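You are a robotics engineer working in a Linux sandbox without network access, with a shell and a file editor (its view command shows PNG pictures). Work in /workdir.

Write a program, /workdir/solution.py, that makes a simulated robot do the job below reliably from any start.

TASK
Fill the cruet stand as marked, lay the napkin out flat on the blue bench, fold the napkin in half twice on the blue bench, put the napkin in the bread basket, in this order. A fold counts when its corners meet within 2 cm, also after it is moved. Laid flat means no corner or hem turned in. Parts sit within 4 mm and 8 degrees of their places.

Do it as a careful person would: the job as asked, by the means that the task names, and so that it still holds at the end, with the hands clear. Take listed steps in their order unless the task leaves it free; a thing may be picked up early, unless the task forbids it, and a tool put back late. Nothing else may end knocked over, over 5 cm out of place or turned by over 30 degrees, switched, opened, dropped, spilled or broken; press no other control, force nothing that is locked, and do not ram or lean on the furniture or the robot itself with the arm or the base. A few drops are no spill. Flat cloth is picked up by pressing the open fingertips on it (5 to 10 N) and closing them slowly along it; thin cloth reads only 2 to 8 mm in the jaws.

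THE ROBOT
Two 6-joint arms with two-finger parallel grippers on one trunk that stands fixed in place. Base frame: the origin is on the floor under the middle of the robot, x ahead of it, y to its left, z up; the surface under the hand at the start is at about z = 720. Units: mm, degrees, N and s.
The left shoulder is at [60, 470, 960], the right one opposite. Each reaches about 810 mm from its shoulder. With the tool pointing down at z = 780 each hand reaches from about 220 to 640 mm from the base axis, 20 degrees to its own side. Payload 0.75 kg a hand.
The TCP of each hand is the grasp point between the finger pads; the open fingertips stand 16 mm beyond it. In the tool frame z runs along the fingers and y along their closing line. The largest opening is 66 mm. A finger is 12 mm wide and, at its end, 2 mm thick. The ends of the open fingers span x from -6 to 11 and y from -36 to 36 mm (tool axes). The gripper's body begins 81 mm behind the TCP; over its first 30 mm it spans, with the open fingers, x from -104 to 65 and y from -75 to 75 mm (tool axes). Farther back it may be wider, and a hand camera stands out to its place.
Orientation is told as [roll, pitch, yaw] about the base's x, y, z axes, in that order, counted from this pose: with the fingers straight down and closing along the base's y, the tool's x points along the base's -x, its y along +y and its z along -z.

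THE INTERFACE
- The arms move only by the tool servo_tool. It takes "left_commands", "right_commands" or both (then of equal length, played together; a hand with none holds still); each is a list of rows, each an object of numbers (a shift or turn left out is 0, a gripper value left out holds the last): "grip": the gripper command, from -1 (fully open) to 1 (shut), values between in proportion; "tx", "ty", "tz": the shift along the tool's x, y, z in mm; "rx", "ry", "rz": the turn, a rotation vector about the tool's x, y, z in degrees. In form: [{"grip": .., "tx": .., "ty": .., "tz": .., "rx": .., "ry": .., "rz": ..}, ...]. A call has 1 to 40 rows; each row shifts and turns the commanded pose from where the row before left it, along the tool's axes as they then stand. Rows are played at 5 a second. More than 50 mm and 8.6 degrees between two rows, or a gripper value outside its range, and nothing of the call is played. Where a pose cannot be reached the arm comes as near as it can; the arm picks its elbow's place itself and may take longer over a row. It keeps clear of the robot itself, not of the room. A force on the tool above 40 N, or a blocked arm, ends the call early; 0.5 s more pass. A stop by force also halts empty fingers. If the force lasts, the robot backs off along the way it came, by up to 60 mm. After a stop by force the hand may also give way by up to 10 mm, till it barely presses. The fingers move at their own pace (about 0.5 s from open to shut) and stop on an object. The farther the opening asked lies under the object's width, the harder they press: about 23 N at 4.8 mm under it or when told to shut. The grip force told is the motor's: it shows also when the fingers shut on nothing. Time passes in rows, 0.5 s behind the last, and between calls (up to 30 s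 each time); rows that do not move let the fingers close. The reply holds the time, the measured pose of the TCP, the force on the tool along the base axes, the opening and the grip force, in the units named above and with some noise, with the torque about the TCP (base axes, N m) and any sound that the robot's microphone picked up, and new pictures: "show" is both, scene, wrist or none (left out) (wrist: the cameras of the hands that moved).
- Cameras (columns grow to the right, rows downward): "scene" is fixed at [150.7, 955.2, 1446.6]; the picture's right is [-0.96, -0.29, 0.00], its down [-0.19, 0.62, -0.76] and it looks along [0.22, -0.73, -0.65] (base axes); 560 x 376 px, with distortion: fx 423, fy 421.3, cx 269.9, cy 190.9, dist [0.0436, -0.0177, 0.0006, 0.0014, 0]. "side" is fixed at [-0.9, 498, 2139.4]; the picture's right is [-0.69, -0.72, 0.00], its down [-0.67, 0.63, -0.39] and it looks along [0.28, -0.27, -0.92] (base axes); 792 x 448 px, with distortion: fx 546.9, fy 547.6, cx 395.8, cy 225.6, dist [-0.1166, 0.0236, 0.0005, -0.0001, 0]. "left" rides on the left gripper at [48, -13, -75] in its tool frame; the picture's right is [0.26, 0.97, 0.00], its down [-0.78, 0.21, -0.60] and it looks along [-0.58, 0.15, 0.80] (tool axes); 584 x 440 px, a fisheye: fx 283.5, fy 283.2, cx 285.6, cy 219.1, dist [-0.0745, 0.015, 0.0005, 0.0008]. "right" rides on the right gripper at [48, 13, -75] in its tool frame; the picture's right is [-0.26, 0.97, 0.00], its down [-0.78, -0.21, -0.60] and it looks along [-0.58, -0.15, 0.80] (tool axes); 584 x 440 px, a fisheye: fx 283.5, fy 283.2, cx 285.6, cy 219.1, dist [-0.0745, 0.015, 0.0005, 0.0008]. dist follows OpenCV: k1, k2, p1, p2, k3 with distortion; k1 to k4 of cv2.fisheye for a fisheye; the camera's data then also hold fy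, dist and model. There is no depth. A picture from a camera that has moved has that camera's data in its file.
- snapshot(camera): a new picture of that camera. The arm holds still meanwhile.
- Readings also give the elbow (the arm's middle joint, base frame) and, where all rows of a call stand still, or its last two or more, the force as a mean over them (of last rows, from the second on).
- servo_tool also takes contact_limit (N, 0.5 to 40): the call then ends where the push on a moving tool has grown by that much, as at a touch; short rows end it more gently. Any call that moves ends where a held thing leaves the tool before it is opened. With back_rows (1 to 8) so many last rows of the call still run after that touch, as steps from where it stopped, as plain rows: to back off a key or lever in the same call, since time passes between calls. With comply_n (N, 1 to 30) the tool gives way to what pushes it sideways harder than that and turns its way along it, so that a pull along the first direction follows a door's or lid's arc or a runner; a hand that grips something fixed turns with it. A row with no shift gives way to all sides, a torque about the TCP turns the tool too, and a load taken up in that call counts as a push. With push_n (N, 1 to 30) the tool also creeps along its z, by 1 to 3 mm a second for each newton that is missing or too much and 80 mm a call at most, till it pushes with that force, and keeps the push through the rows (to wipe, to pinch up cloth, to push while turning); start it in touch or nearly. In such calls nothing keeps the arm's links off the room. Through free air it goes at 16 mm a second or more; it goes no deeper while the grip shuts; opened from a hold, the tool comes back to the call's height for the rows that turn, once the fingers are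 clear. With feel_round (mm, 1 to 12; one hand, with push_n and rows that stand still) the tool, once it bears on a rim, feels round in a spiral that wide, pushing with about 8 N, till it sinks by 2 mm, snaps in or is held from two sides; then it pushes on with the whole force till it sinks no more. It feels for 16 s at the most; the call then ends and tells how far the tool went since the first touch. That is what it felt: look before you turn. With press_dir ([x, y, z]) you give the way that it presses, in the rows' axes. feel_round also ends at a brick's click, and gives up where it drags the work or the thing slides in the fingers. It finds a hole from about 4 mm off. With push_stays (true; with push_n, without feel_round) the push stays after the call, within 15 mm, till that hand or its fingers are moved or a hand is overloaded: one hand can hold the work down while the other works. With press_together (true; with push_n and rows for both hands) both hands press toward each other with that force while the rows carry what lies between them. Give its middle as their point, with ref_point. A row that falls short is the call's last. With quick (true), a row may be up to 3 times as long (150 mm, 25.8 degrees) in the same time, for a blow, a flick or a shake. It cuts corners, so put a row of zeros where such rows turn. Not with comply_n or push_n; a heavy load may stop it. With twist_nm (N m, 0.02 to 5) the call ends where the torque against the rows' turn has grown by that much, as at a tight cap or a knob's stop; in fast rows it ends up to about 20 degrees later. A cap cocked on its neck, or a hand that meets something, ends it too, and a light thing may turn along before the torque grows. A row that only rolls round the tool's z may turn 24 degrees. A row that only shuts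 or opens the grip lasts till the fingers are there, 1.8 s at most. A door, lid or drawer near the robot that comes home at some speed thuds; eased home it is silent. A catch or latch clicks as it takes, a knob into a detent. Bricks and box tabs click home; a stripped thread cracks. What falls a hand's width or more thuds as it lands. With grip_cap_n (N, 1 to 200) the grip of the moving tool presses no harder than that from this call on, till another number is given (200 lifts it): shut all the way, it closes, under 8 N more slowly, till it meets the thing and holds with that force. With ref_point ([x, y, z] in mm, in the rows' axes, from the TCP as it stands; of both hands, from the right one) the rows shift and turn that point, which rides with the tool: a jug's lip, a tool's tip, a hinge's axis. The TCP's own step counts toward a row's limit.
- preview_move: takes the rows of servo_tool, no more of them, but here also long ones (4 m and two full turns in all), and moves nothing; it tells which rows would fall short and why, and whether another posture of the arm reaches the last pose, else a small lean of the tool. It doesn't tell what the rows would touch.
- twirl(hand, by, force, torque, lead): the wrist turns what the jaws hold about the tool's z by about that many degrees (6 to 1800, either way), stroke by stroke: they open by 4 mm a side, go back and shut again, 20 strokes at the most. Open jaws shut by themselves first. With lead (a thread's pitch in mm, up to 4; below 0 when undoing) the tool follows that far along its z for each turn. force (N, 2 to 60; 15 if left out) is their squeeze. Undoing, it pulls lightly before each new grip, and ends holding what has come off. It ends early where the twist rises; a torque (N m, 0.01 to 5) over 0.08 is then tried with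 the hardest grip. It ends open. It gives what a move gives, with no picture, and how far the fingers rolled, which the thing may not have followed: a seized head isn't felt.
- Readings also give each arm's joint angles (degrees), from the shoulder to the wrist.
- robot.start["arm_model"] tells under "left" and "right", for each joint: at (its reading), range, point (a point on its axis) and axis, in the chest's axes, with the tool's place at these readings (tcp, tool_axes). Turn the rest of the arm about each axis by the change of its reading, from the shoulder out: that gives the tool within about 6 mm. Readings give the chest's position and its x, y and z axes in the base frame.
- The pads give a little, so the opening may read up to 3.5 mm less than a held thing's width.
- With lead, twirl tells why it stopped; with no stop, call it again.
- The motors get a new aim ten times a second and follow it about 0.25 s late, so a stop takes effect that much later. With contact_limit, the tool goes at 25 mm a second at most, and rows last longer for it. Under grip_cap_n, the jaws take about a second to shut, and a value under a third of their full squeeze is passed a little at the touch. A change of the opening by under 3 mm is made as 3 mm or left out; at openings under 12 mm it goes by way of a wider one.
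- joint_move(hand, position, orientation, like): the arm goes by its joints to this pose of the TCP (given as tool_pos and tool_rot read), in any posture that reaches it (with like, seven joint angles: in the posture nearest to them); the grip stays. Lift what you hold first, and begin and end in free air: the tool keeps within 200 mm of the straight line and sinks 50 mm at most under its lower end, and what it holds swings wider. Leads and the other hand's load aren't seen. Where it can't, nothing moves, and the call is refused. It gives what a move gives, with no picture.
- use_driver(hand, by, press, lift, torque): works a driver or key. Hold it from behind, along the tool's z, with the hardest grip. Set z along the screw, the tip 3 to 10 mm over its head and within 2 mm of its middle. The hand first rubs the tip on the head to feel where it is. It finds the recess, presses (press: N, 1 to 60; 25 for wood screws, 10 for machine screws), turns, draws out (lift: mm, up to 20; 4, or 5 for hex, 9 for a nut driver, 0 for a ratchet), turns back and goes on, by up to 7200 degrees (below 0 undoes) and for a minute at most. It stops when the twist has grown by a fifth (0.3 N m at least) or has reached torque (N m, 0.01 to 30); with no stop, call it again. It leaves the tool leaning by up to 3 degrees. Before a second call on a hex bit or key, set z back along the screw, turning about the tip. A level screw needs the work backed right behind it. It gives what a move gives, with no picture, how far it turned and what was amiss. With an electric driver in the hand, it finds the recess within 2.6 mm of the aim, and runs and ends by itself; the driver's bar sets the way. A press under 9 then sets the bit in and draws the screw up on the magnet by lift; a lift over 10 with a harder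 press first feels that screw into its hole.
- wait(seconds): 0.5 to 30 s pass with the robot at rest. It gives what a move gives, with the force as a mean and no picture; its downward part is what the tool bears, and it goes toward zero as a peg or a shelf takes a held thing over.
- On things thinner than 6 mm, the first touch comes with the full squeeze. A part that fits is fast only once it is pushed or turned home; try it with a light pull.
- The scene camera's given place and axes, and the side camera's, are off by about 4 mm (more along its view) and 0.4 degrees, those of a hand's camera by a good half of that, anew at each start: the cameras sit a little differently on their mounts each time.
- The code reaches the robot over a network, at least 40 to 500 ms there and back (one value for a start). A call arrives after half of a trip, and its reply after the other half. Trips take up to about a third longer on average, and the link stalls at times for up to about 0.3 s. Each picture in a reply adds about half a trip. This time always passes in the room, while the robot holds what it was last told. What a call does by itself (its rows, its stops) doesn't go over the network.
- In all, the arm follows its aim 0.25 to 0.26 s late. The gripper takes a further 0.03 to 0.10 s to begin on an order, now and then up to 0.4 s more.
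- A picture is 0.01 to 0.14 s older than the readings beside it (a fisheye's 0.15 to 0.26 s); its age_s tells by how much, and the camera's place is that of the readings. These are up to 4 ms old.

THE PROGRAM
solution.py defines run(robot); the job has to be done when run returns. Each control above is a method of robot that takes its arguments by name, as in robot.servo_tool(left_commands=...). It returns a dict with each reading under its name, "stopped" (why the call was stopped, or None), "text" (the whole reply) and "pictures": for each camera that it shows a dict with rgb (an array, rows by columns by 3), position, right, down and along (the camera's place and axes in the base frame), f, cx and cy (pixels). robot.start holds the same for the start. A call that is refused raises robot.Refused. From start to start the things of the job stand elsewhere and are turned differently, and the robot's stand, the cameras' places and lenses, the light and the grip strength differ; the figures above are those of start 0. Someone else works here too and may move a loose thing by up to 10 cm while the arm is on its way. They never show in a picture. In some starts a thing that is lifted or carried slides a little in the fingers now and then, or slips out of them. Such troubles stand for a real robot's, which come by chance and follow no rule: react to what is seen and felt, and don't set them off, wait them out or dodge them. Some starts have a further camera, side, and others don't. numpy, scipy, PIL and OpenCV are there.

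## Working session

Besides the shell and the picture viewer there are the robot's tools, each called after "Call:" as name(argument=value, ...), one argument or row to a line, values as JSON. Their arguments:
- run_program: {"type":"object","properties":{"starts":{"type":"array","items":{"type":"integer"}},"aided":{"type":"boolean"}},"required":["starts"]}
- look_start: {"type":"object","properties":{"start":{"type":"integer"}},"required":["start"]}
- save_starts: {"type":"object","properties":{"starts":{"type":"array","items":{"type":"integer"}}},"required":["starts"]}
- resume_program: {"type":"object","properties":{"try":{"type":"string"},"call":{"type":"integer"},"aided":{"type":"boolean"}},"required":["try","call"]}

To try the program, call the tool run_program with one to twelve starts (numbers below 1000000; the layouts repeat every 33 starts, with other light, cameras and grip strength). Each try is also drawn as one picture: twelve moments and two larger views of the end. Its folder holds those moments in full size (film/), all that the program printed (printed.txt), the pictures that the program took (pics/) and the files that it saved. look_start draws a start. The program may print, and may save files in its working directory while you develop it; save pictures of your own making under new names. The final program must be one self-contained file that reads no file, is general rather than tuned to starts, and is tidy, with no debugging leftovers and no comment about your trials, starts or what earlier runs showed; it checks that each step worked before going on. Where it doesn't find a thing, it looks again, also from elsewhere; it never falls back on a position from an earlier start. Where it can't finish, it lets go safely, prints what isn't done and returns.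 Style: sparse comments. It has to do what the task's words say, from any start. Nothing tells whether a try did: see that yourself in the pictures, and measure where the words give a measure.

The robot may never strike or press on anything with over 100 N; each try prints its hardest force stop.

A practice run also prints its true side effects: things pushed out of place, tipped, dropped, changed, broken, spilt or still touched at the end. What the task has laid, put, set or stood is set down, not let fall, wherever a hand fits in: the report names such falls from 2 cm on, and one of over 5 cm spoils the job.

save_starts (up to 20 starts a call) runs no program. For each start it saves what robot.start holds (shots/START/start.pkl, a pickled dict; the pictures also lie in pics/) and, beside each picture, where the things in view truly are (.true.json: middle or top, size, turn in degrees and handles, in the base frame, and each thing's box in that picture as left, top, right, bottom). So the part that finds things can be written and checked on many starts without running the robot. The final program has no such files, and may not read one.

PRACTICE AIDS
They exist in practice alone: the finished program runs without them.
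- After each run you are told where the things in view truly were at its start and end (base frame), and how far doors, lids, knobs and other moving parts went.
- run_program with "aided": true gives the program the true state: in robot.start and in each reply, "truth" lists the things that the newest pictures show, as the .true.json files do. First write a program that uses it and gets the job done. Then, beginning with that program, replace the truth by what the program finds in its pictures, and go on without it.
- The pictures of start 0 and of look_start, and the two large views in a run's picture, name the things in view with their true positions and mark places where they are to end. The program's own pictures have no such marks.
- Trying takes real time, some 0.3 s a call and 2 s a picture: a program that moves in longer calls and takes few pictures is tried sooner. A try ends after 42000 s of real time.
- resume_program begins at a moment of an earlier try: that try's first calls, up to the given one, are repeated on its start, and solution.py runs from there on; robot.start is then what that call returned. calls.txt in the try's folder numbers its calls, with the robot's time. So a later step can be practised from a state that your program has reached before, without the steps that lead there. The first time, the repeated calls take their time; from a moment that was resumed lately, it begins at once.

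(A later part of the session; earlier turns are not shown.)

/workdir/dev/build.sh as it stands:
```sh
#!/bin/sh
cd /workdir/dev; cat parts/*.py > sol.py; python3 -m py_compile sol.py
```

```bash
cd /workdir/dev; sed -n 330,551p parts/70_cloth.py
```

```text
        radial, found = heading(np.mean(points, 0) - arm.shoulder[:2]), []
        leans = [np.zeros(3)] + [np.r_[tilt * toward(radial + 90 + way), 0]
                                 for tilt in (10, 20, 30, 40) for way in range(0, 360, 45)]
        for yaw in radial + np.array([0, 45, -45, 90, -90, 135, -135]):
            route, cost = [], 0.1 * abs(yaw - radial)
            for xy in points:
                for lean in leans:
                    pose = tipped(at_height(xy, TOUCH_Z), turn(lean) @ tool_axes([0, 0, yaw]), yaw)
                    if in_reach(arm, pose, 4) and self.room.clearance(arm, pose, 4) > 5 and (
                            beside is None or between_hands((arm, self.rig.other(arm)), (pose, beside), 4) > 15):
                        route.append(pose)
                        cost += norm(lean) / len(points)
                        break
            if len(route) == len(points):
                found.append((cost, np.array(route)))
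        return sorted(found, key=lambda entry: entry[0])

    def bear_down(self, poses, forces):
        """Sets shut fingertips on the bench; returns by how much each goal lies off its pose."""
        rig = self.rig
        rig.travel({arm: [within_reach(arm, raised(pose, 130) + [0, 40 * arm.side, 0, 0, 0, 0], 4), raised(pose, 14)]
                    for arm, pose in poses.items()},
                   200, {arm: 1 for arm in poses})
        rig.settle(list(poses), 3, 2)
        goals = self.touch_down(poses, forces)
        return {arm: goals[arm] - pose for arm, pose in poses.items()}

    def stroke(self, tracks, force=4):
        """Draws the cloth along the bench under shut fingertips, through each hand's points."""
        rig = self.rig
        options = {arm: self.touches(arm, points) for arm, points in tracks.items()}
        if not all(options.values()):
            return False
        routes = {arm: found[0][1] for arm, found in options.items()}
        offsets = self.bear_down({arm: route[0] for arm, route in routes.items()}, force)
        starts = {arm: tip_of(arm.pose()) - tip_of(route[0]) for arm, route in routes.items()}
        rig.move({arm: route[1:] + offsets[arm] for arm, route in routes.items()}, 50, pressing=True)
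        for _ in range(2):
            lags = {arm: (tip_of(route[-1]) + starts[arm] - tip_of(arm.pose()))[:2] for arm, route in routes.items()}
            print("lags", list(lags.values()))
            if max(map(norm, lags.values())) > 2:
                rig.move({arm: [arm.goal + np.r_[np.clip(lags[arm], -5, 5), 0, 0, 0, 0]] for arm in routes}, 50, pressing=True)
        self.lift_off(routes)
        return True

    def free(self, middle, across, length, depth, margin=3):
        """Whether a rectangle of bench is clear; its length runs along across."""
        local = box_surface((-length / 2, length / 2), (-depth / 2, depth / 2), (0, 0), 20)
        points = local @ about_z(across).T + at_height(middle, BENCH_Z + 10)
        return self.room.gap(points).min() > margin and points[:, 0].min() > self.room.front

    def fold_route(self, holds, end, across, ahead, drag):
        """Lifts a ridge till both halves hang, and lays them down behind it."""
        line, middle = holds[0].point - holds[1].point, (holds[0].point + holds[1].point) / 2
        span, hang = norm(line), SIDE / 2 - holds[0].width / 2
        start = end - (hang + drag) * ahead
        if not self.free((start + end) / 2 + 10 * ahead, across, span + 2 * HEM, hang + drag + 20):
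            return None
        for hold in holds:
            hold.spin = across - heading(line)
        bar = lambda at, height, share=1: self.bar(holds, at, span, height, across - (1 - share) * holds[0].spin, share)
        route = [bar(middle, 50, 0), bar(middle, hang + 45, 0)]
        route += [bar(middle + f * (start - middle), hang + 45, f) for f in (0.25, 0.5, 0.75, 1)]
        route += [bar(start, hang + 18), bar(start + (drag + 20) * ahead, hang - 25), bar(end - 10 * ahead, 20), bar(end, 8)]
        route += [bar(end + 25 * ahead, 9), bar(end + 25 * ahead, 70)]
        return route if self.fits(holds, route[::-1][:2], 22) and self.fits(holds, route[::-1][2:]) else None

    def plan_fold(self, points, width, places):
        line = heading(points[0] - points[1])
        options = [self.holds(arm, point, line + 90, width, tilts=9) for arm, point in zip(self.rig.arms, points)]
        pairs, kinds = [], set()
        for holds in self.pairs(options):
            kind = tuple(round(hold.yaw) for hold in holds)
            if kind not in kinds:
                kinds.add(kind)
                pairs.append(holds)
        for place, holds in itertools.product(places, pairs):
            route = self.fold_route(holds, *place)
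            if route:
                print("fold", place, [(round(h.yaw), h.pitch) for h in holds])
                return holds, route
        return None

    def off_midline(self, arm, sign, gather=0):
        """How far beyond the napkin's midline the checks on both sides show the fingertips' middle to be."""
        view = self.rig.look(arm)
        position, axes = view.tool
        way, shifts = heading(axes[:, 1] * axes[0, 1]), []
        for side in (1, -1):
            along, row = np.meshgrid(side * np.arange(14, 73), np.arange(20))
            local = np.stack([along, arm.side * (10 - 2 * row), 0 * row], -1)
            pixels = view.project(at_height(position + TIP * axes[:, 2] + local @ about_z(way).T, BENCH_Z + 1))
            rgb = sample(smooth(view, 0.5), pixels)
            red, warm, _ = hues(rgb)
            seen = (warm > 0) & (rgb[..., 0] > 60) & (sample(blind(view), pixels, 1) == 0)
            phase = 2 * np.pi * (along[seen] + side * gather) / CHECK
            wave = np.linalg.lstsq(np.c_[np.sin(phase), np.cos(phase), np.eye(20)[row[seen]]], red[seen], rcond=None)[0]
            shifts.append(heading(sign * wave) / 360 * CHECK)
        print("off", gather, np.round(shifts, 1), end=" ")
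        return np.mean(shifts)

    def take_ridge(self, holds, sign):
        """Pinches up the midline; returns by how much the far half comes out longer at each hand."""
        poses = {hold.arm: hold.pose(hold.point) for hold in holds}
        self.approach(poses, holds[0].width)
        for tries in (2, 1, 0):
            self.rig.settle(list(poses), 1.5, 3)
            goals = self.touch_down(poses, RIDGE_FORCE)
            offsets = {arm: self.off_midline(arm, sign) for arm in poses}
            if not tries or max(map(abs, offsets.values())) < 2:
                break
            poses = {arm: pose - np.r_[offsets[arm], 0, 0, 0, 0, 0] for arm, pose in poses.items()}
            self.unload(poses)
            self.rig.travel({arm: [raised(pose, 12)] for arm, pose in poses.items()}, 60)
        self.work_jaws(goals, {arm: np.zeros(2) for arm in poses}, 0)
        self.unload(poses)
        print("pinch", [arm.width for arm in poses])
        return np.array([-2 * self.off_midline(arm, sign, 30) for arm in poses])

    def fold(self, holds, route):
        rig, arms = self.rig, self.rig.arms
        self.debug('pinched')
        self.carry(holds, route[:2], 80)
        print([arm.width for arm in arms])
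        self.carry(holds, route[2:7], 120)
        rig.settle(arms, 3, 2)
        self.debug("start")
        self.carry(holds, route[7:10], 90)
        self.debug("laid")
        rig.settle(arms, 2, 2)
        rig.set_grip({arm: grip_for(22) for arm in arms}, 2)
        rig.travel(dict(zip(arms, zip(*route[10:]))), 80)

    def first_places(self):
        places = [(abs(side) + 2 * abs(x - 410) + 5 * abs(tilt) - 2 * drag, x, side, tilt, drag)
                  for x in range(400, 451, 5) for side in range(-45, 76, 15) for tilt in (0, -4, 5, 15)
                  for drag in (60, 40, 25)]
        for _, x, side, tilt, drag in sorted(places):
            yield np.array([x, side]) + 60 * toward(90 + tilt), tilt, toward(90 + tilt), drag

    def smooth_out(self, napkin, way):
        """Draws the far hem outward or the near one inward, and its corners apart."""
        far_left, near_left, near_right, far_right = napkin.upright
        ends = np.array([far_left, far_right] if way > 0 else [near_left, near_right])
        along = unit(ends[0] - ends[1])
        out = way * toward(heading(along) - 90)
        starts = ends - 34 * out - 36 * np.array([along, -along])
        travel = min(35, self.room.ledge[0] - 12 - ends[:, 0].max() if way > 0 else starts[:, 0].min() - 266)
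        if travel < 12:
            return False
        apart = np.clip(SIDE + 6 - norm(ends[0] - ends[1]), 0, 30) / 2
        print("smooth", way, round(travel), round(apart))
        return self.stroke({arm: [start, start + travel * out + arm.side * apart * along]
                            for arm, start in zip(self.rig.arms, starts)})

    def unfurl(self, tip, inward, blunt):
        """Pins the cloth behind a turned-in tip with one finger and wipes the tip outward with the other."""
        start = tip + (blunt / 2 + 12) * inward
        options = [entry for arm in self.rig.arms
                   for entry in self.holds(arm, start - 30 * inward, heading(inward), 66, (0, 15, -15), 3)]
        for _, hold in sorted(options, key=lambda entry: entry[0]):
            arm, way = hold.arm, toward(hold.inward)
            axes = turn(3 * np.cross(UP, np.r_[way, 0])) @ tool_axes(hold.pose(start)[3:])
            pose = tipped(at_height(hold.point + 30 * way, TOUCH_Z), axes, hold.yaw)
            if in_reach(arm, pose, 3):
                print("unfurl", tip.round(), round(blunt), arm.name, hold.pitch, round(hold.inward - heading(inward)))
                self.survey.park(self.rig.other(arm))
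                self.approach({arm: pose}, 0)
                self.rig.settle([arm], 1.5, 3)
                self.work_jaws(self.touch_down({arm: pose}, 4), {arm: way}, 66)
                self.lift_off([arm])
                return True
        return False

    def undo(self, tip):
        """Lifts the folded napkin by the top layer of a corner, so that it falls open; returns where it let go."""
        self.width = 38
        corners = sorted(self.see().corners, key=lambda corner: norm(corner.tip - tip))
        plan = corners and self.plan_trail(corners[0], 0)
        if not plan:
            return ()
        print("trail undo 0 ")
        self.trail(*plan)
        return [tip_of(plan[0][0].arm.goal)[:2]]

    def flatten(self, last):
        way, strokes, wiped, areas, misses = 1, 0, [], [], 0
        for _ in range(80):
            napkin = self.see()
            if napkin.is_flat():
                return napkin
            try:
                fresh = [tuck for tuck in napkin.tucks(26, 85) if all(norm(tuck[0] - point) > 60 for point in wiped)]
                wiped += [point for point, _, _ in fresh]
                if [tuck for tuck in fresh if self.unfurl(*tuck)]:
                    continue
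                if napkin.is_open() and strokes < 3:
                    way = -way if strokes else np.sign(last[0][0] - napkin.middle[0]) if last else 1
                    strokes += 1
                    if self.smooth_out(napkin, way) or self.smooth_out(napkin, way := -way):
                        continue
                under = [point for point, _, _ in napkin.tucks(BLUNT, 62) if napkin.area > 0.93 * SIDE ** 2]
                areas.append(napkin.area / SIDE ** 2)
                stuck = len(areas) > 2 and areas[-1] < min(0.7, areas[-3] + 0.1)
                self.width = (BITE, 66, 56)[misses % 3]
                last = self.open_out(napkin, under or last, bool(under), stuck * self.chance.choice((90, -90)),
                                     0.3 * stuck + 0.3 * (misses // 2))
                strokes, wiped, misses, areas = 0, [], 0, [] if stuck else areas
            except Mishap:
                self.put_down()
                misses, areas = misses + 1, areas[:-1]
        raise Unfinished("the napkin could not be laid flat")

    def halve(self, napkin):
        """Folds the napkin to a strip with its far half on top; returns how far that overhangs at each end."""
        plan = self.plan_fold(napkin.midline(HEM, 14) + [DRIFT, 0], 66, self.first_places())
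        if plan is None:
            raise Mishap("the napkin could not be carried")
        overhangs = self.take_ridge(plan[0], napkin.weave()[0])
        print("overhangs", overhangs)
        self.fold(*plan)
        return overhangs
```

```bash
cd /workdir/dev; cat parts/60_napkin.py
```

```text
# ---------------------------------------------------------------- seeing the napkin

SIDE = 330.0
BLUNT = 29.0  # a tip that is wider than this is turned in
CHECK = 29.3  # the period of the checks; the napkin's midlines are borders between stripes


def hues(rgb):
    """Redness against green, and warmth against blue."""
    r, g, b = np.moveaxis(rgb, -1, 0) + 4
    return (r - g) / (r + g), (r - b) / (r + b), (g - b) / (g + b)


def spread_out(values, known, sigma):
    """Fills a raster from its known cells."""
    known = known.astype(np.float32)
    blur = lambda image: cv2.GaussianBlur(image, (0, 0), sigma)
    return (blur(values * known) + 1e-3 * np.median(values[known > 0])) / (blur(known) + 1e-3)


def cloth_in(view, grid, room, z):
    """For each cell: whether this picture shows cloth there, and whether it shows the cell at all."""
    points = at_height(grid.points, z)
    pixels = view.project(points)
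    rgb = sample(smooth(view, 0.5), pixels)
    hidden = room.hidden(view, 4)
    paint_hull(hidden, view, on_stand(room.stand, box_surface((-85, 85), (-70, 70), (-26, 0), 200)))
    shown = (sample(hidden, pixels, 1) == 0) & (room.before_ledge(points) > 6) & (points[..., 0] > room.front + 3)
    red, warm, yellow = hues(rgb)
    checks = shown & (red > 0.24) & (yellow < 0.4 * red) & (rgb[..., 0] > 45)
    checks = cv2.morphologyEx(checks.astype(np.uint8), cv2.MORPH_OPEN, disc(2 / grid.step))
    if checks.sum() * grid.step ** 2 < 200:
        return np.zeros(grid.shape, bool), shown, red
    distance = ndimage.distance_transform_edt(checks == 0) * grid.step
    near = shown & (distance < 18) & (warm > -0.08)
    whites = near & (red < np.percentile(red[near], 25))
    white, tint = np.median(warm[whites]), np.median(yellow[whites])
    bench = spread_out(warm, shown & (distance > 30) & (warm < white - 0.03), 12 / grid.step)
    cloth = shown & (distance < 45) & (warm > (white + bench) / 2) & (yellow < tint + 0.06 + 0.3 * np.maximum(red, 0))
    return cloth, shown, red


class Corner:
    """A tip of the outline; trueness tells how well it and its checks match a flat corner of the napkin."""

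    def __init__(self, napkin, index):
        outline = napkin.outline
        self.tip = outline[index]
        near = napkin.inner[norm(napkin.inner - self.tip) < 55]
        self.inward = heading(near.mean(0) - self.tip)
        self.opening = len(near) * 9 / (np.pi * 55 ** 2) * 360
        fits = [self.match(napkin, self.inward + turned) for turned in range(-16, 17, 4)]
        self.trueness, point, inward = max(fits, key=lambda fit: fit[0])
        if self.trueness > 0.55:
            self.tip, self.inward = point, inward

    def match(self, napkin, inward):
        axes = np.array([toward(inward - 45), toward(inward + 45)])
        steps = np.arange(-27, 80, 2.0)
        points = self.tip + np.stack(np.meshgrid(steps, steps, indexing="ij"), -1) @ axes
        cloth, red = (napkin.grid.read(image, points) for image in (napkin.mask.astype(np.float32), napkin.red))
        u, v = np.meshgrid(*[np.arange(-15, 64, 2.0)] * 2, indexing="ij")
        inside = ((u > 0) & (v > 0)).astype(np.float32)
        total = lambda image, weight: cv2.matchTemplate(image, weight.astype(np.float32), cv2.TM_CCORR)
        wrong = (inside.sum() - total(cloth, inside) + total(cloth, 1 - inside)) / inside.sum()
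        spread = np.sqrt(np.maximum(total(red ** 2, inside) - total(red, inside) ** 2 / inside.sum(), 1e-3))
        checks = sum(np.abs(total(red, unit((inside * np.sin(2 * np.pi * (w - SIDE / 2) / CHECK)).ravel()).reshape(u.shape)))
                     for w in (u, v)) / spread / np.sqrt(2)
        score = checks - 2 * wrong
        cell = np.array(np.unravel_index(np.argmax(score), score.shape))
        return score.max(), self.tip + (2 * cell - 12) @ axes, inward


class Napkin:
    """The napkin's outline on the bench, from pictures taken at different places."""

    def __init__(self, views, room, z=BENCH_Z + 3):
        self.grid = grid = Grid((150, -560), (780, 480), 1.0)
        self.views = views  # dev
        masks, shown, reds = map(np.array, zip(*(cloth_in(view, grid, room, z) for view in views)))
        self.sights = list(zip(reds, shown))
        mask = (masks.any(0) & (masks | ~shown).all(0)).astype(np.uint8)
        mask = cv2.morphologyEx(cv2.morphologyEx(mask, cv2.MORPH_CLOSE, disc(2)), cv2.MORPH_OPEN, disc(2))
        contours = cv2.findContours(mask, cv2.RETR_EXTERNAL, cv2.CHAIN_APPROX_NONE)[0]
        self.area = max(map(cv2.contourArea, contours), default=0)
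        if self.area:
            contour = max(contours, key=cv2.contourArea)
            self.mask = cv2.drawContours(np.zeros_like(mask), [contour], 0, 1, -1)
            self.outline = grid.point(contour[:, 0, ::-1])
            self.inner = grid.points[::3, ::3][self.mask[::3, ::3] > 0]
            self.middle = self.inner.mean(0)
            nearness = shown / np.array([norm(at_height(grid.points, z) - view.position) ** 6 for view in views])
            self.red = ((reds * nearness).sum(0) / (nearness.sum(0) + 1e-30)).astype(np.float32)

    def corners(self):
        kernel = disc(28).astype(np.float32)
        filled = self.grid.read(cv2.filter2D(self.mask.astype(np.float32), -1, kernel / kernel.sum()), self.outline)
        tips = (filled < 0.42) & (filled <= ndimage.minimum_filter1d(filled, 61, mode="wrap"))
        return [Corner(self, index) for index in np.flatnonzero(tips & ~np.roll(tips, 1))]

    def frame(self):
        """The corners of the four straight lines that bound the outline best, counterclockwise."""
        box = cv2.boxPoints(cv2.minAreaRect(self.outline.astype(np.float32))).astype(float)
        box = box[np.argsort([heading(point - self.middle) for point in box])]
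        for _ in range(3):
            lines = []
            for a, b in zip(box, np.roll(box, -1, 0)):
                along, across = (self.outline - a) @ unit(b - a), (self.outline - a) @ toward(heading(b - a) + 90)
                near = (np.abs(along - norm(b - a) / 2) < norm(b - a) / 2 - 15) & (np.abs(across) < 30)
                if near.sum() < 20:
                    return box
                *way, x, y = cv2.fitLine(self.outline[near].astype(np.float32), cv2.DIST_L2, 0, 0.01, 0.01).ravel()
                lines.append([way[1], -way[0], way[0] * y - way[1] * x])
            meets = np.cross(np.roll(lines, 1, 0), lines)
            box = meets[:, :2] / meets[:, 2:]
        return box

    @property
    def upright(self):
        """The frame's corners: far left, near left, near right, far right."""
        return np.roll(self.frame, -np.argmax(self.frame @ [1, 1]), 0)

    @property
    def sides(self):
        return norm(np.roll(self.frame, -1, 0) - self.frame)

    def stripe_way(self, about):
        """The direction of the stripes that run near a given one."""
        core = cv2.erode(self.mask, disc(10))[::3, ::3] > 0
        angles = heading(about) + np.arange(-7, 7.1, 0.2)
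        strength = np.zeros(len(angles))
        for red, shown in self.sights:
            used = core & shown[::3, ::3]
            points, values = self.grid.points[::3, ::3][used], red[::3, ::3][used]
            bands = (points @ toward(heading(about) + 90) // (2 * CHECK)).astype(int)
            waves = np.exp(2j * np.pi / CHECK * points @ toward(angles + 90))
            for band in np.unique(bands):
                strength += np.abs((values[bands == band] - values.mean()) @ waves[bands == band])
        return toward(angles[np.argmax(strength)])

    def shear(self):
        """By how many degrees the weave is out of square; positive where the frame's first corner is acute."""
        a, b, c, d = self.frame
        return np.degrees(np.arcsin(self.stripe_way(b - a + c - d) @ self.stripe_way(d - a + c - b)))

    def tips(self):
        """For each corner of the frame: the outline's farthest point, the way into the cloth, and how blunt it is."""
        tips = []
        for corner, before, after in zip(self.frame, np.roll(self.frame, 1, 0), np.roll(self.frame, -1, 0)):
            inward = unit(unit(before - corner) + unit(after - corner))
            depth = self.outline @ inward
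            front = self.outline[depth < depth.min() + 5]
            across = front @ toward(heading(inward) + 90)
            middle = (front[np.argmin(across)] + front[np.argmax(across)]) / 2
            tips.append((middle + (depth.min() - middle @ inward) * inward, inward, np.ptp(across)))
        return tips

    @property
    def tip_gaps(self):
        return norm(self.outline[:, None] - self.frame).min(0)

    @property
    def dents(self):
        """How far the outline strays inside and outside its frame."""
        depths = [cv2.pointPolygonTest(self.frame.astype(np.float32), tuple(map(float, point)), True) for point in self.outline[::3]]
        return max(depths), -min(depths)

    def tucks(self, least, most):
        """The tips of a nearly open napkin that are so blunt."""
        return [tip for tip in self.tips if least <= tip[2] < most] if self.area > 0.65 * SIDE ** 2 else []

    def is_open(self):
        """Whether all four tips show, though there may be rucks."""
        return (self.area > 0.88 * SIDE ** 2 and self.sides.min() > SIDE - 45 and not self.tucks(BLUNT, 999)
                and max(self.dents) < 20)

    def is_flat(self):
        return (self.is_open() and self.area > 0.975 * SIDE ** 2 and self.sides.min() > SIDE - 15
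                and self.tip_gaps.max() < 15 and max(self.dents) < 14 and abs(self.shear) < 2)

    def end_widths(self):
        """How wide a strip that runs away from the robot is near its two ends."""
        _, _, near, far = self.upright
        along, across = (self.inner - near) @ unit(far - near), (self.outline - near) @ toward(heading(far - near) + 90)
        places = (self.outline - near) @ unit(far - near)
        return np.array([np.ptp(across[np.abs(places - end) < 40]) for end in (along.min(), along.max())])

    def is_strip(self):
        """Whether it lies folded once, lengthwise away from the robot, with no layer standing out."""
        left, _, right, _ = norm(np.roll(self.upright, -1, 0) - self.upright)
        return (self.area > 0.45 * SIDE ** 2 and min(left, right) > SIDE - 18 and self.end_widths().max() < 175
                and self.tip_gaps.max() < 18 and max(self.dents) < 14)

    def is_square(self):
        return (self.area > 0.215 * SIDE ** 2 and self.sides.max() < 186 and self.tip_gaps.max() < 20
                and max(self.dents) < 16)

    def weave(self):
        """Of a flat napkin: whether the stripe just beyond its middle, and that just left of it, is red (1) or white."""
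        far_left, near_left, near_right, far_right = self.upright
        shares = np.linspace(0.05, 0.95, 120)
        right, left = (near + shares[:, None, None] * (far - near)
                       for near, far in ((near_right, far_right), (near_left, far_left)))
        red = self.grid.read(self.red, right + shares[:, None] * (left - right))
        return np.sign(np.array([red.mean(1), red.mean(0)]) @ np.sin(2 * np.pi * (shares - 0.5) * SIDE / CHECK))

    def layers(self, corner, axes, signs, size=36):
        """A stack's outer corner, and how far along two axes the checks put its top layer's corner inside that."""
        local = (self.grid.points[self.mask > 0] - corner) @ axes.T
        local = local[np.abs(local - 10).max(1) < 32]
        if len(local) < 400:
            raise Mishap("the napkin's corner was not found")
        outer = corner + np.percentile(local, 2, 0) @ axes
        steps = np.arange(-10, 24 + size)
        cells = np.stack(np.meshgrid(steps, steps, indexing="ij"), -1)
        stripe = np.tanh(3 * np.sin(2 * np.pi * (SIDE / 2 - np.arange(size) - 0.5) / CHECK))
        checks = np.outer(1.6 + signs[0] * stripe, 1.6 + signs[1] * stripe).astype(np.float32)
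        fits = []
        for first, second in itertools.product(range(-12, 13, 4), repeat=2):
            skew = np.array([toward(first), toward(90 + second)])
            score = cv2.matchTemplate(self.grid.read(self.red, outer + cells @ skew @ axes), checks, cv2.TM_CCOEFF_NORMED)
            score -= 0.004 * np.indices(score.shape).sum(0)
            cell = np.unravel_index(np.argmax(score), score.shape)
            fits.append((score[cell], cells[cell] @ skew))
        print("layers", outer.round(1), max(fits, key=lambda fit: fit[0]))
        return outer, np.maximum(max(fits, key=lambda fit: fit[0])[1], 0)

    def stripes(self, point, way):
        """The stripes that cross a line through a point, as a wave's amplitude and phase there."""
        along, across = np.arange(-58, 58.1, 2.0), np.arange(-12, 18, 2.0)
        inward = toward(heading(way) + 90)
        inward *= np.sign(inward @ (self.middle - point))
        profile = self.grid.read(self.red, point + along[:, None, None] * way + across[:, None] * inward).mean(1)
        return np.sum((profile - profile.mean()) * np.hanning(len(along)) * np.exp(2j * np.pi * along / CHECK))

    def midline(self, inset, most):
        """Points on the line that halves the napkin, inside its left and its right edge, told by the checks."""
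        first = np.argmax(self.frame[:, 1] + np.roll(self.frame[:, 1], -1))
        a, b, c, d = np.roll(self.frame, -first, 0)
        ends, ways = np.array([a + b, c + d]) / 2, unit(np.array([b - a, c - d]))
        points = ends + inset * unit(ends[::-1] - ends)
        waves = np.array([self.stripes(point, way) for point, way in zip(points, ways)])
        shifts = np.angle(waves * -1j * np.sign(waves.sum().imag)) / (2 * np.pi) * CHECK
        print("midline", shifts, np.abs(waves))
        return points + np.clip(shifts, -most, most)[:, None] * ways
```

```bash
cd /workdir/dev; cat k14.py; echo ------; cat k15.py; echo ------; cat k17.py; echo -----; cat x_e2.py
```

```text
from devkit import *
def flats():
    for f in sorted(glob.glob('/workdir/runs/120*/near*.pkl')):
        d=pickle.load(open(f,'rb'))
        if d.get('tag')=='flat': yield f.split('/')[3][9:]+':'+f[-6:-4],d
if __name__=='__main__':
  rows=[]
  for name,d in flats():
    oc=d['oc']; k=np.argmin(norm(oc[:,:2]-d['p'])); c=oc[k]; mid=oc[:,:2].mean(0)
    inward=heading(mid-c[:2]); ax=np.array([toward(inward-45),toward(inward+45)])
    s=np.arange(-25,75,.75); P=at_height(c[:2]+np.stack(np.meshgrid(s,s,indexing='ij'),-1)@ax,721)
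    ims=[(255*(sample(v.rgb,v.project(P))/255.)**.7).astype(np.uint8) for v in d['views']]
    short=330-norm(oc[[k-1,(k+1)%4]]-c)
    rows.append((c[2]-720+max(short.min(),0)*.7,name,c[2]-720,short,np.hstack(ims),[((v.position-c)[:2]@ax.T/(v.position-c)[2]).round(2) for v in d['views']]))
  rows.sort(key=lambda r:-r[0]); out=[]
  for r in rows[:30]+rows[32::8]:
    im=np.ascontiguousarray(r[4]); cv2.putText(im,'%s z%d s%d,%d'%(r[1],r[2],*r[3]),(2,12),0,.45,(255,255,0),1)
    for x in (33,167): cv2.circle(im,(x,33),2,(0,255,0),-1)
    out.append(im)
  print(rows[0][5],rows[1][5],rows[2][5],rows[3][5]); print([round(r[0]) for r in rows])
  out+=[out[0]*0]*(-len(out)%6); png('o.png',np.vstack([np.hstack(out[k:k+6]) for k in range(0,len(out),6)]))
------
from k14 import *
def measure(views,room,c,ax):
    grid=Grid(c-100,c+100,1.0); local=(grid.points-c)@ax.T
    R=[cloth_in(v,grid,room,BENCH_Z+2) for v in views]
    masks=[cv2.morphologyEx(cv2.morphologyEx(r[0].astype(np.uint8),cv2.MORPH_CLOSE,disc(2)),cv2.MORPH_OPEN,disc(1))>0 for r in R]
    inner=(np.abs(local-45).max(-1)<30)&R[0][1]&R[1][1]&masks[0]&masks[1]
    waves=[(r[2][inner]-r[2][inner].mean())@np.exp(2j*np.pi*local[inner]/CHECK) for r in R]
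    shift=np.angle(waves[1]/waves[0])/(2*np.pi)*CHECK
    sl=[(c-v.position[:2])@ax.T/(v.position[2]-BENCH_Z) for v in views]; ds=sl[1]-sl[0]
    near=np.abs(local-15).max(-1)<45; pts=[local[m&near] for m in masks]; pts[1]=pts[1]-shift
    W=toward(np.array([10,27,45,63,80.])); W=W if W.shape[0]==2 else W.T
    sup=[(p@W).min(0) for p in pts]; k=ds@W
    h=(sup[1]-sup[0])@k/(k@k)
    # blunt
    bl=[]
    for p in pts:
        dpt=p@toward(45); bl.append(np.ptp(p[dpt<dpt.min()+5]@toward(135)))
    return h,max(bl),shift@ds/(ds@ds),k@k
if __name__=='__main__':
  rows=[]
  for name,d in flats():
    oc=d['oc']; k=np.argmin(norm(oc[:,:2]-d['p'])); c=oc[k]; mid=oc[:,:2].mean(0)
    inward=heading(mid-c[:2]); ax=np.array([toward(inward-45),toward(inward+45)]); short=330-norm(oc[[k-1,(k+1)%4]]-c)
    rows.append((c[2]-720,short.min(),name,*measure(d['views'],d['room'],c[:2],ax)))
  rows.sort(key=lambda r:-r[0])
  print(' | '.join('z%d s%d h%d b%d'%(r[0],r[1],r[3],r[4]) for r in rows))
------
from k14 import *
def loss(N,c,ax,a=30,b=70):
    local=(N.outline-c)@ax.T
    hems=[np.median(local[(np.abs(local[:,1-k]-(a+b)/2)<(b-a)/2)&(local[:,k]<20),k]) for k in (0,1)]
    return ((local-hems)@toward(45)).min()
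if __name__=='__main__':
  rows=[]
  for name,d in flats():
    oc=d['oc']; k=np.argmin(norm(oc[:,:2]-d['p'])); c=oc[k]; mid=oc[:,:2].mean(0)
    inward=heading(mid-c[:2]); ax=np.array([toward(inward-45),toward(inward+45)]); short=330-norm(oc[[k-1,(k+1)%4]]-c)
    N=Napkin(d['views'],d['room'])
    rows.append((c[2]-720,short.min(),name,loss(N,c[:2],ax),loss(N,c[:2],ax,20,45),c[0]>430))
  rows.sort(key=lambda r:-r[0])
  for far in (0,1): print(' | '.join('z%d s%d %.0f %.0f'%(r[0],r[1],r[3],r[4]) for r in rows if r[5]==far)); print()
-----
from x_a3 import *
from x_k import stereo
import traceback, sol
def prepare(D,END,steer=True):
    g=D.g; hooks(D,('arched','clamped','over','laid')); D.says=('pinched',); dbg=D.H.debug; now=lambda:g.reply['time_s']; st={}
    def debug(tag,N=None,marks=()):
        if tag=='near':
            V,c,axes,signs,z=marks; oc=D.say('pic%d near'%D.k); save('args%02d.pkl'%D.k,(c,axes,signs,z)); return stereo(D,V,c+25*axes.sum(0),st['tag'],oc)
        dbg(tag,N,marks)
        if N is not None: st['tag']=tag
        if tag=='look' and now()>END+(120 if N.area>.85*SIDE**2 else 0): raise Unfinished('dev time')
    D.H.debug=debug
    def worst():
        oc=D.true(); d=np.sort(norm(oc[:,None]-oc),1); return d[:,1 if st['tag']=='fold1' else 3].max()
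    def require(c,t):
        w=worst(); print('RESULT',st['tag'],round(w),bool(c),t)
        if (not c if 'caught' in t or not steer else w>(19 if st['tag']=='fold1' else 27)): raise Mishap(t)
    sol.require=require
def run(robot,END=1450):
    D=Dev(robot); g,S,F,J=D.g,D.S,D.F,D.J; prepare(D,END); stow=Attempt.stow
    def again(a,s):
        stow(a,s)
        if g.reply['time_s']<END-200: raise Mishap('once more')
    Attempt.stow=again
    with quiet():
        try:
            if D.label=='start':
                V=S.begin(); D.mark(); D.ck('begun')
                try: F.fill(V)
                finally: print('SEATED',seated(g))
                D.ck('filled'); J.clear_bench(); D.mark(); D.ck('room')
            J.do_napkin(); J.finish()
        except Exception: traceback.print_exc(file=sys.stdout)
```

```bash
cd /workdir/dev; ./build.sh; python3 k15.py; echo; python3 k17.py; cat k11.py; cat x_a3.py; cat x_k.py | head -20
```

```text
z24 s12 h15 b12 | z24 s11 h31 b20 | z24 s9 h9 b19 | z23 s12 h12 b9 | z23 s7 h15 b20 | z23 s7 h16 b21 | z23 s8 h16 b30 | z22 s17 h15 b21 | z22 s6 h16 b21 | z22 s6 h16 b30 | z21 s10 h14 b27 | z16 s6 h8 b16 | z15 s15 h5 b29 | z14 s4 h6 b30 | z14 s11 h6 b16 | z13 s3 h7 b26 | z12 s10 h4 b12 | z12 s1 h4 b20 | z11 s3 h30 b26 | z11 s1 h33 b17 | z11 s-1 h25 b17 | z11 s14 h3 b12 | z11 s11 h5 b12 | z10 s0 h-14 b15 | z10 s2 h47 b13 | z10 s0 h55 b14 | z10 s0 h5 b7 | z10 s4 h7 b17 | z10 s4 h30 b19 | z9 s2 h10 b17 | z9 s4 h4 b22 | z9 s1 h4 b22 | z9 s3 h3 b26 | z9 s11 h3 b17 | z9 s14 h3 b16 | z9 s8 h4 b19 | z8 s4 h1 b20 | z8 s5 h0 b18 | z8 s1 h2 b22 | z8 s7 h4 b14 | z8 s5 h1 b19 | z8 s12 h3 b16 | z8 s4 h34 b19 | z8 s6 h34 b17 | z8 s2 h11 b19 | z8 s2 h0 b20 | z8 s-2 h1 b20 | z8 s-1 h1 b21 | z8 s4 h3 b20 | z7 s-1 h4 b9 | z7 s3 h3 b16 | z7 s1 h4 b16 |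 z7 s2 h4 b19 | z6 s0 h0 b13 | z6 s0 h3 b9 | z6 s5 h4 b14 | z6 s8 h3 b16 | z6 s13 h1 b12 | z6 s8 h1 b15 | z6 s4 h3 b14 | z6 s2 h4 b15 | z6 s0 h4 b15 | z5 s5 h4 b14 | z5 s1 h3 b14 | z5 s-1 h3 b12 | z5 s-2 h3 b12 | z5 s4 h33 b14 | z5 s3 h0 b12 | z4 s0 h1 b14 | z4 s-1 h1 b14 | z4 s6 h-1 b14 | z4 s3 h0 b16 | z3 s5 h0 b12 | z3 s0 h0 b10 | z3 s8 h-5 b12 | z3 s0 h1 b14 | z3 s2 h1 b16 | z3 s1 h-1 b14 | z3 s4 h2 b14 | z3 s1 h1 b13 | z3 s3 h0 b13 | z3 s-2 h36 b12 | z3 s-2 h-40 b15 | z3 s1 h36 b14 | z3 s1 h0 b10 | z3 s11 h0 b16 | z3 s9 h1 b14 | z2 s-2 h0 b12 | z2 s-2 h0 b14 | z2 s0 h-1 b13 | z2 s2 h-37 b9 | z2 s0 h-1 b9 | z2 s-4 h0 b12 | z2 s2 h-2 b12 | z2 s-2 h0 b10 | z2 s-1 h0 b10 | z1 s-5 h-3 b9 | z1 s-5 h-17 b24 | z1 s4 h1 b25 | z1 s0 h0 b19 | z1 s4 h0 b19 | z1 s0 h-1 b16 | z1 s11 h0 b12 | z1 s3 h0 b15 | z1 s0 h0 b15 | z1 s5 h0 b16 | z1 s0 h-1 b17 | z1 s3 h1 b14 | z1 s-1 h-1 b18 | z1 s2 h0 b17 | z1 s8 h0 b20 | z1 s9 h-3 b12 | z1 s-3 h-3 b9 | z1 s-4 h0 b13 | z1 s-1 h-1 b13 | z1 s11 h15 b26 | z1 s-2 h-1 b13 | z1 s8 h-1 b14 | z1 s5 h0 b13 | z1 s2 h0 b12 | z1 s1 h-1 b12 | z1 s3 h2 b21 | z1 s-2 h0 b14 | z1 s-2 h-2 b16 | z1 s1 h0 b12 | z1 s20 h3 b14 | z1 s15 h7 b33 | z1 s4 h0 b22

z24 s11 13 12 | z24 s9 14 12 | z16 s6 6 7 | z14 s11 6 6 | z12 s10 5 6 | z12 s1 8 8 | z11 s3 6 5 | z11 s1 8 7 | z11 s-1 6 5 | z11 s14 8 8 | z11 s11 9 8 | z10 s0 6 5 | z10 s2 1 1 | z10 s0 2 3 | z10 s4 7 6 | z9 s2 2 2 | z9 s11 10 8 | z9 s14 9 7 | z9 s8 1 1 | z8 s4 6 5 | z8 s5 7 5 | z8 s1 6 5 | z8 s7 7 6 | z8 s5 7 6 | z8 s12 7 6 | z8 s4 2 3 | z8 s6 1 2 | z8 s2 2 2 | z8 s2 6 6 | z8 s-2 6 6 | z8 s-1 6 5 | z8 s4 11 12 | z6 s13 -1 -1 | z6 s8 6 4 | z5 s4 2 2 | z5 s3 4 3 | z3 s5 4 1 | z3 s8 4 1 | z3 s1 2 1 | z3 s4 3 4 | z3 s1 7 7 | z3 s3 4 4 | z3 s-2 2 1 | z3 s-2 -0 1 | z3 s1 -2 -3 | z2 s0 2 1 | z2 s2 4 1 | z2 s0 -2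 -1 | z2 s2 -1 1 | z2 s-2 -1 1 | z2 s-1 -2 -2 | z1 s-5 2 1 | z1 s-5 2 1 | z1 s11 1 -0 | z1 s3 2 1 | z1 s0 3 1 | z1 s5 0 0 | z1 s0 3 3 | z1 s3 0 0 | z1 s-1 3 3 | z1 s2 6 4 | z1 s-3 1 1 | z1 s-1 3 3 | z1 s-2 2 3

z24 s12 7 5 | z23 s12 5 5 | z23 s7 17 15 | z23 s7 16 15 | z23 s8 14 15 | z22 s17 15 13 | z22 s6 16 15 | z22 s6 13 13 | z21 s10 14 13 | z15 s15 12 8 | z14 s4 9 8 | z13 s3 9 8 | z10 s0 -1 0 | z10 s4 1 1 | z9 s4 5 5 | z9 s1 5 5 | z9 s3 5 6 | z7 s-1 -1 1 | z7 s3 4 5 | z7 s1 5 6 | z7 s2 6 2 | z6 s0 -6 -1 | z6 s0 -2 1 | z6 s5 1 -0 | z6 s8 6 6 | z6 s4 3 3 | z6 s2 4 4 | z6 s0 3 4 | z5 s5 2 0 | z5 s1 2 0 | z5 s-1 1 0 | z5 s-2 2 1 | z4 s0 1 1 | z4 s-1 1 2 | z4 s6 2 1 | z4 s3 6 5 | z3 s0 1 -0 | z3 s0 1 2 | z3 s2 3 3 | z3 s1 3 2 | z3 s11 6 5 | z3 s9 6 6 | z2 s-2 2 2 | z2 s-2 3 3 | z2 s-4 -0 -0 | z1 s4 6 3 | z1 s0 5 3 | z1 s4 6 3 | z1 s0 4 2 | z1 s8 5 4 | z1 s9 5 5 | z1 s-4 5 5 | z1 s11 22 17 | z1 s8 5 1 | z1 s5 2 1 | z1 s2 2 1 | z1 s1 4 2 | z1 s3 6 5 | z1 s-2 0 1 | z1 s-2 4 5 | z1 s1 2 1 | z1 s20 9 8 | z1 s15 12 13 | z1 s4 6 7

"""fold 2 stages: top pair minus bottom pair"""
import sys,glob,re,ast,numpy as np
for f in sorted(sum((glob.glob('/workdir/runs/%s_*/out.txt'%r)+glob.glob('/workdir/runs/%s_*/printed.txt'%r) for r in sys.argv[1:]),[])):
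    near=None
    for l in open(f):
        m=re.match(r' *(\d+) (pic\d+ )?(\w+) (\[\[.*?\]\])',l)
        if l.startswith(('corner','left ','aim')): print(l.strip().replace('corner ','c')[:22],end=' ')
        if not m: continue
        oc=np.array(ast.literal_eval(m[4])); t=m[3]
        if t=='fold1': near=oc[:,0]<400; b0=oc[~near].mean(0); print('\n',f.split('/')[3],m[2],end=' ')
        elif t in('over','laid','fold2') and near is not None and near.sum()==2:
            print(t[0]+':',(oc[near].mean(0)-oc[~near].mean(0)).round().astype(int)[:2],end=' ')
            if t!='laid': print('b',(oc[~near].mean(0)-b0).round().astype(int)[:2],end=' ')
            if t=='fold2': print('gap',int(np.linalg.norm(oc[:,None]-oc,axis=2).max()),end=' '); near=None
print()
from x_a2 import *
def hooks(D,tags=('arched','slid','clamped','lifted','over','laid')):
    def debug(tag,scoops=()):
        if tag in tags:
            V=[D.g.look(a) for a in D.g.arms]; ks=[copy.copy(s) for s in scoops]
            for k in ks: k.arm=copy.copy(k.arm)
            keepview('near%02d.pkl'%D.k,*V,tag=tag,oc=D.say('pic%d %s'%(D.k,tag)),scoops=ks); D.put(np.hstack([(255*(v.rgb/255.)**.7).astype(np.uint8) for v in V]),tag)
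        else: D.say(tag)
    D.K.debug=debug
def second(robot,stow=False):
    D=Dev(robot); hooks(D); N=D.H.see('fold1'); ok=D.K.fold_over(N); N=D.H.see('fold2' if ok else 'fold1')
    if ok and stow: print(D.J.stow(N)[1])
from devkit import *
def stereo(D,views,p,tag,oc=None,h=65):
    grid=Grid(p-h,p+h,0.5); ims=[]
    for v in views:
        im=np.ascontiguousarray((255*(orth(v,grid,721)[0]/255.)**.7).astype(np.uint8)[::-1,::-1])
        for q in (() if oc is None else oc):
            c=(np.array(grid.shape)-1-grid.cell(v.on_plane(v.project(q),721)))[::-1]
            cv2.circle(im,tuple(np.clip(c,-99,999).round().astype(int).tolist()),2,(0,255,0),-1)
        ims.append(im)
    keepview('near%02d.pkl'%D.k,*views,p=p,oc=oc,tag=tag,room=D.room); D.put(np.hstack(ims),tag)
def relax(H,tip,inward,D=52,gather=10,first=22,last=7,force=6):
    options=[e for arm in H.rig.arms for e in H.holds(arm,tip+(D+first)/2*inward,heading(inward),D,(0,),3)]
    hold=min(options,key=lambda e:e[0])[1]; arm=hold.arm; pose=hold.pose(hold.point)
    H.approach({arm:pose},D-first); H.rig.settle([arm],1.5,3)
    H.work_jaws(H.touch_down({arm:pose},force),{arm:inward},D-last); w=arm.width
    print('  outer finger',(tip_of(arm.pose())[:2]-tip)@inward-w/2,w)
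    H.work_jaws({arm:arm.goal},{arm:inward},D-last-gather); print('  gathered',w-arm.width)
    H.lift_off([arm]); return arm
def go(robot):
    D=Dev(robot); g,S,H=D.g,D.S,D.H
```

```bash
cd /workdir/dev; sed -n 150,398p parts/10_base.py
```

```text
def sample(image, pixels, border=0):
    grid = np.asarray(pixels, np.float32)
    shape = grid.shape[:-1]
    count = int(np.prod(shape))
    flat = np.zeros((-(-count // 1024) * 1024, 2), np.float32)
    flat[:count] = grid.reshape(-1, 2)
    values = cv2.remap(image, flat.reshape(-1, 1024, 2), None, cv2.INTER_LINEAR, borderValue=(border,) * 4)
    return values.reshape((-1,) + image.shape[2:])[:count].reshape(shape + image.shape[2:])


def disc(radius):
    return cv2.getStructuringElement(cv2.MORPH_ELLIPSE, (2 * int(radius) + 1,) * 2)


class Grid:
    """A level raster: rows run along x, columns along y."""

    def __init__(self, low, high, step):
        self.low, self.step = np.array(low, float), step
        self.shape = tuple(np.ceil((np.array(high) - self.low) / step).astype(int))
        self.points = self.point(np.stack(np.indices(self.shape), -1))

    def point(self, cell):
        return self.low + np.asarray(cell) * self.step

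    def cell(self, point):
        return (np.asarray(point)[..., :2] - self.low) / self.step

    def read(self, image, points, border=0):
        return sample(image, self.cell(points)[..., ::-1], border)


# ---------------------------------------------------------------- arms

class Arm:
    """Poses are true ones, as [x, y, z, roll, pitch, yaw] with the yaw not wrapped."""

    def __init__(self, start, name):
        self.name, self.side = name, 1 if name == "left" else -1
        model, used = start["arm_model"][name], [0, 1, 3, 4, 5, 6]
        points = np.array(model["point"])[used] + start["chest position"]
        self.shoulder = points[1]
        self.upper, self.fore = norm(points[2] - points[1]), norm(points[4] - points[2])
        self.hand = norm(np.array(model["tcp"]) + start["chest position"] - points[4])
        self.crank = np.degrees(np.arccos(self.fore / self.upper))
        self.limits = np.array(model["range"])[used]
        self.errors = np.zeros(15)  # joint zeros, the camera's shift and turn on its mount, the shoulder's shift
        self.grip = -1.0
        self.read(start)
        self.command = self.joints - self.lag(self.joints)[0]
        self.goal = self.pose()

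    def read(self, reply):
        self.force = np.array(reply[self.name + "_force"], float)
        self.width = reply[self.name + "_grip_width"]
        told = np.array(reply[self.name + "_joint angles"], float)[[0, 1, 3, 4, 5, 6]]
        fine = self.inverse(np.array(reply[self.name + "_tool_pos"]),
                            tool_axes(reply[self.name + "_tool_rot"]), told)[0]
        self.joints = fine if np.abs(fine - told).max() < 0.5 else told

    def forward(self, q):
        base = about_z(-self.side * q[0])
        fore = base @ about_y(q[1] + q[2])
        axes = fore @ about_z(-self.side * q[3]) @ about_y(q[4]) @ about_z(-self.side * q[5])
        elbow = self.shoulder + self.upper * (base @ about_y(q[1] + self.crank))[:, 2]
        return elbow + self.fore * fore[:, 2] + self.hand * axes[:, 2], axes

    def inverse(self, position, axes, near):
        """Joint angles for a pose, and how many degrees the elbow is from being stretched."""
        wrist = position - self.hand * axes[:, 2] - self.shoulder
        span, azimuth = norm(wrist), heading(wrist)
        cosine = (span ** 2 - self.upper ** 2 - self.fore ** 2) / (2 * self.upper * self.fore)
        bend = np.arccos(np.clip(cosine, -1, 1))
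        lift = np.degrees(np.arctan2(norm(wrist[:2]), wrist[2])
                          - np.arctan2(self.fore * np.sin(bend), self.upper + self.fore * np.cos(bend)))
        bend = np.degrees(bend)
        rest = (about_z(azimuth) @ about_y(lift + bend)).T @ axes
        first, last = heading(rest[:, 2]), heading([-rest[2, 0], rest[2, 1]])
        middle = np.degrees(np.arccos(np.clip(rest[2, 2], -1, 1)))
        options = np.array([[-self.side * azimuth, lift - self.crank, bend + self.crank,
                             -self.side * (first + flip), middle * (1 - flip / 90), -self.side * (last + flip)]
                            for flip in (0, 180)])
        options = near + wrap(options - near)
        q = options[np.argmin(np.abs(options - near)[:, 3:].sum(1))]
        return q, bend - 10 if cosine < 1 else -10 - 100 * (cosine - 1)

    def posture(self, pose, most_twist=100):
        """The usual joint angles for a pose, with the wrist bent downward and its roll told by the yaw."""
        roll = self.side * (pose[5] - heading(pose[:2] - self.shoulder[:2]))
        q, spare = self.solve(pose, np.array([0, 0, 90, 0, 80, roll]))
        if wrap(q[4]) < 0 or abs(q[3]) > 60:
            twist = wrap(q[3] + 180 * (wrap(q[4]) < 0))
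            q, spare = self.solve(pose, np.array([0, 0, 90, twist, 60, roll - twist]))
        return q, min(spare, q[4] - 12, most_twist - abs(q[3]))

    def frame(self, joints=None, errors=None):
        errors = self.errors if errors is None else errors
        position, axes = self.forward((self.joints if joints is None else joints) + errors[:6])
        return position + errors[12:], axes

    def solve(self, pose, near):
        """The readings at which the tool truly has this pose, and how many degrees the joints have to spare."""
        q, spare = self.inverse(pose[:3] - self.errors[12:], tool_axes(pose[3:]), near + self.errors[:6])
        # a stretched elbow may come back bent the wrong way
        q = q - self.errors[:6] + max(0, self.crank + 12 - q[2]) * np.array([0, -0.5, 1, 0, -0.5, 0])
        return q, min(spare, (q - self.limits[:, 0]).min(), (self.limits[:, 1] - q).min(), q[2] - self.crank - 10)

    def pose(self, joints=None):
        joints = self.joints if joints is None else joints
        position, axes = self.frame(joints)
        angles = tool_angles(axes)
        expected = self.side * (joints[5] - joints[0])
        angles[2] = expected + wrap(angles[2] - expected)
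        return np.r_[position, angles]

    def lag(self, q):
        """How far the soft joints sag from their command, and how far friction lets them trail it."""
        sines = np.sin(np.radians([q[1] + self.crank, q[1] + q[2], q[1] + q[2] + q[4]]))
        elbow = 3.0 * sines[1] + 0.65 * sines[2]
        shoulder = 5.4 * sines[0] + elbow
        return (np.array([0, 0.2 * shoulder, 0.12 * elbow, 0, 0, 0]),
                np.array([0.18, 0.5 + 0.11 * abs(shoulder), 0.45, 0.15, 0.25, 0.18]))

    def give(self, force):
        """How far a force on the fingers shifts and turns the tool."""
        here, axes = self.frame()
        slopes = np.array([self.frame(self.joints + step)[0] - here for step in np.eye(6)])
        there, bent = self.frame(self.joints + SOFTNESS * (slopes @ force) * 0.0573)
        return np.r_[there - here, wrap(tool_angles(bent) - tool_angles(axes))]

    def drag(self):
        """Where each joint stands in its friction band: 1 when it is being drawn upward, -1 downward."""
        sag, friction = self.lag(self.joints)
        return (self.command + sag - self.joints) / friction

    def assume(self, drag):
        sag, friction = self.lag(self.joints)
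        self.command = self.joints - sag + drag * friction

    def rows(self, poses, grips):
        """Servo rows that lead through the poses; with each, its joint command and how the joints then move."""
        q, drag = self.joints, np.clip(self.drag(), -1, 1)
        position, axes = self.forward(self.command)
        rows, states, run = [], [], np.zeros(6)
        for pose, grip in zip(poses, grips):
            step = self.solve(pose, q)[0] - q
            q, drag = q + step, np.clip(drag + step / 0.06, -1, 1)
            run = np.where(run * step > 0, run, 0) + step
            sag, friction = self.lag(q)
            aim, aim_axes = self.forward(q - sag + drag * friction)
            shift, twist = axes.T @ (aim - position), turn_of(axes.T @ aim_axes)
            shift, twist = shift * min(1, 49.5 / (norm(shift) + 1e-9)), twist * min(1, 8.5 / (norm(twist) + 1e-9))
            position, axes = position + axes @ shift, axes @ turn(twist)
            rows.append(dict(zip(("tx", "ty", "tz", "rx", "ry", "rz", "grip"), map(float, [*shift, *twist, grip]))))
            states.append((self.inverse(position, axes, q)[0], run))
        return rows, states


def grip_for(width):
    return float(np.clip(1 - width / 33.0, -1, 1))


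class Rig:
    def __init__(self, robot):
        self.robot = robot
        self.left, self.right = Arm(robot.start, "left"), Arm(robot.start, "right")
        self.arms = [self.left, self.right]
        self.fixed = [name for name in ("side", "scene") if name in robot.start["pictures"]]
        self.rested = True

    def other(self, arm):
        return self.right if arm is self.left else self.left

    def note(self, reply):
        self.reply, self.rested = reply, False
        for arm in self.arms:
            arm.read(reply)
        return reply["stopped"]

    def play(self, paths, grips=None, pressing=False, **options):
        """Plays equally long lists of poses, one a row; returns why it was stopped, or None."""
        first, count = 0, len(next(iter(paths.values())))
        grips = {arm: np.broadcast_to((grips or {}).get(arm, arm.grip), count) for arm in paths}
        while first < count:
            last = first + int(np.ceil((count - first) / np.ceil((count - first) / 40)))
            commands, states = {}, {}
            for arm, path in paths.items():
                commands[arm.name + "_commands"], states[arm] = arm.rows(path[first:last], grips[arm][first:last])
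            stopped = self.note(self.robot.servo_tool(**commands, **options))
            cut = re.search(r"(?:the arm can:|stopped in) row (\d+)", self.reply["text"])
            if cut:
                last = min(last, first + max(1, int(cut[1])))
            for arm, path in paths.items():
                (arm.command, run), arm.goal = states[arm][last - first - 1], np.array(path[last - 1])
                arm.grip = float(grips[arm][last - 1])
                if stopped or cut and norm(arm.pose()[:3] - arm.goal[:3]) > 12:
                    arm.command, arm.goal = arm.joints - arm.lag(arm.joints)[0], arm.pose()
                elif not pressing:
                    known = np.where(np.abs(run) > 1, np.sign(run), 0)
                    arm.assume(np.clip(arm.drag(), np.where(known > 0, 0.8, -1.2), np.where(known < 0, -0.8, 1.2)))
            # bunched cloth that settles in the jaws is told as lost
            if stopped and not ("left the tool" in stopped and all(1 < arm.width < 12 for arm in paths)):
                return stopped
            if any(norm(arm.goal[:3] - path[last - 1][:3]) > 60 for arm, path in paths.items()):
                return "out of reach"
            first = last
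        return None

    def move(self, routes, speed=170, grips=None, **options):
        """Moves the arms together along straight lines through their waypoints."""
        routes = {arm: np.vstack([arm.goal, np.atleast_2d(route)]) for arm, route in routes.items()}
        paths = {arm: [] for arm in routes}
        for leg in range(len(next(iter(routes.values()))) - 1):
            steps = np.array([route[leg + 1] - route[leg] for route in routes.values()])
            count = int(max(norm(steps[:, :3]).max() / (speed / 5), norm(steps[:, 3:]).max() / 7)) + 1
            for (arm, route), step in zip(routes.items(), steps):
                paths[arm] += [route[leg] + step * (k + 1) / count for k in range(count)]
        return self.play(paths, grips, **options)

    def travel(self, routes, speed=170, grips=None):
        stopped = self.move(routes, speed, grips)
        if stopped:
            raise Mishap("an arm was stopped on its way: " + stopped)

    def settle(self, arms, within=1.0, tries=4):
        for _ in range(tries):
            off = [arm for arm in arms if norm(arm.pose()[:3] - arm.goal[:3]) > within]
            if not off:
                break
            self.play({arm: [arm.goal] for arm in off})

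    def set_grip(self, grips, rows=2, **options):
        commands = {}
        for arm, grip in grips.items():
            commands[arm.name + "_commands"] = [{"grip": float(g)} for g in np.linspace(arm.grip, grip, rows + 1)[1:]]
            arm.grip = grip
        return self.note(self.robot.servo_tool(**commands, **options))

    def wait(self, seconds):
        self.note(self.robot.wait(seconds=seconds))
        self.rested = True

    def look(self, camera):
        arm = camera if isinstance(camera, Arm) else None
        if arm and not self.rested:
            self.wait(0.5)
        name = arm.name if arm else camera
        return View(self.robot.snapshot(camera=name)["pictures"][name], arm)
```

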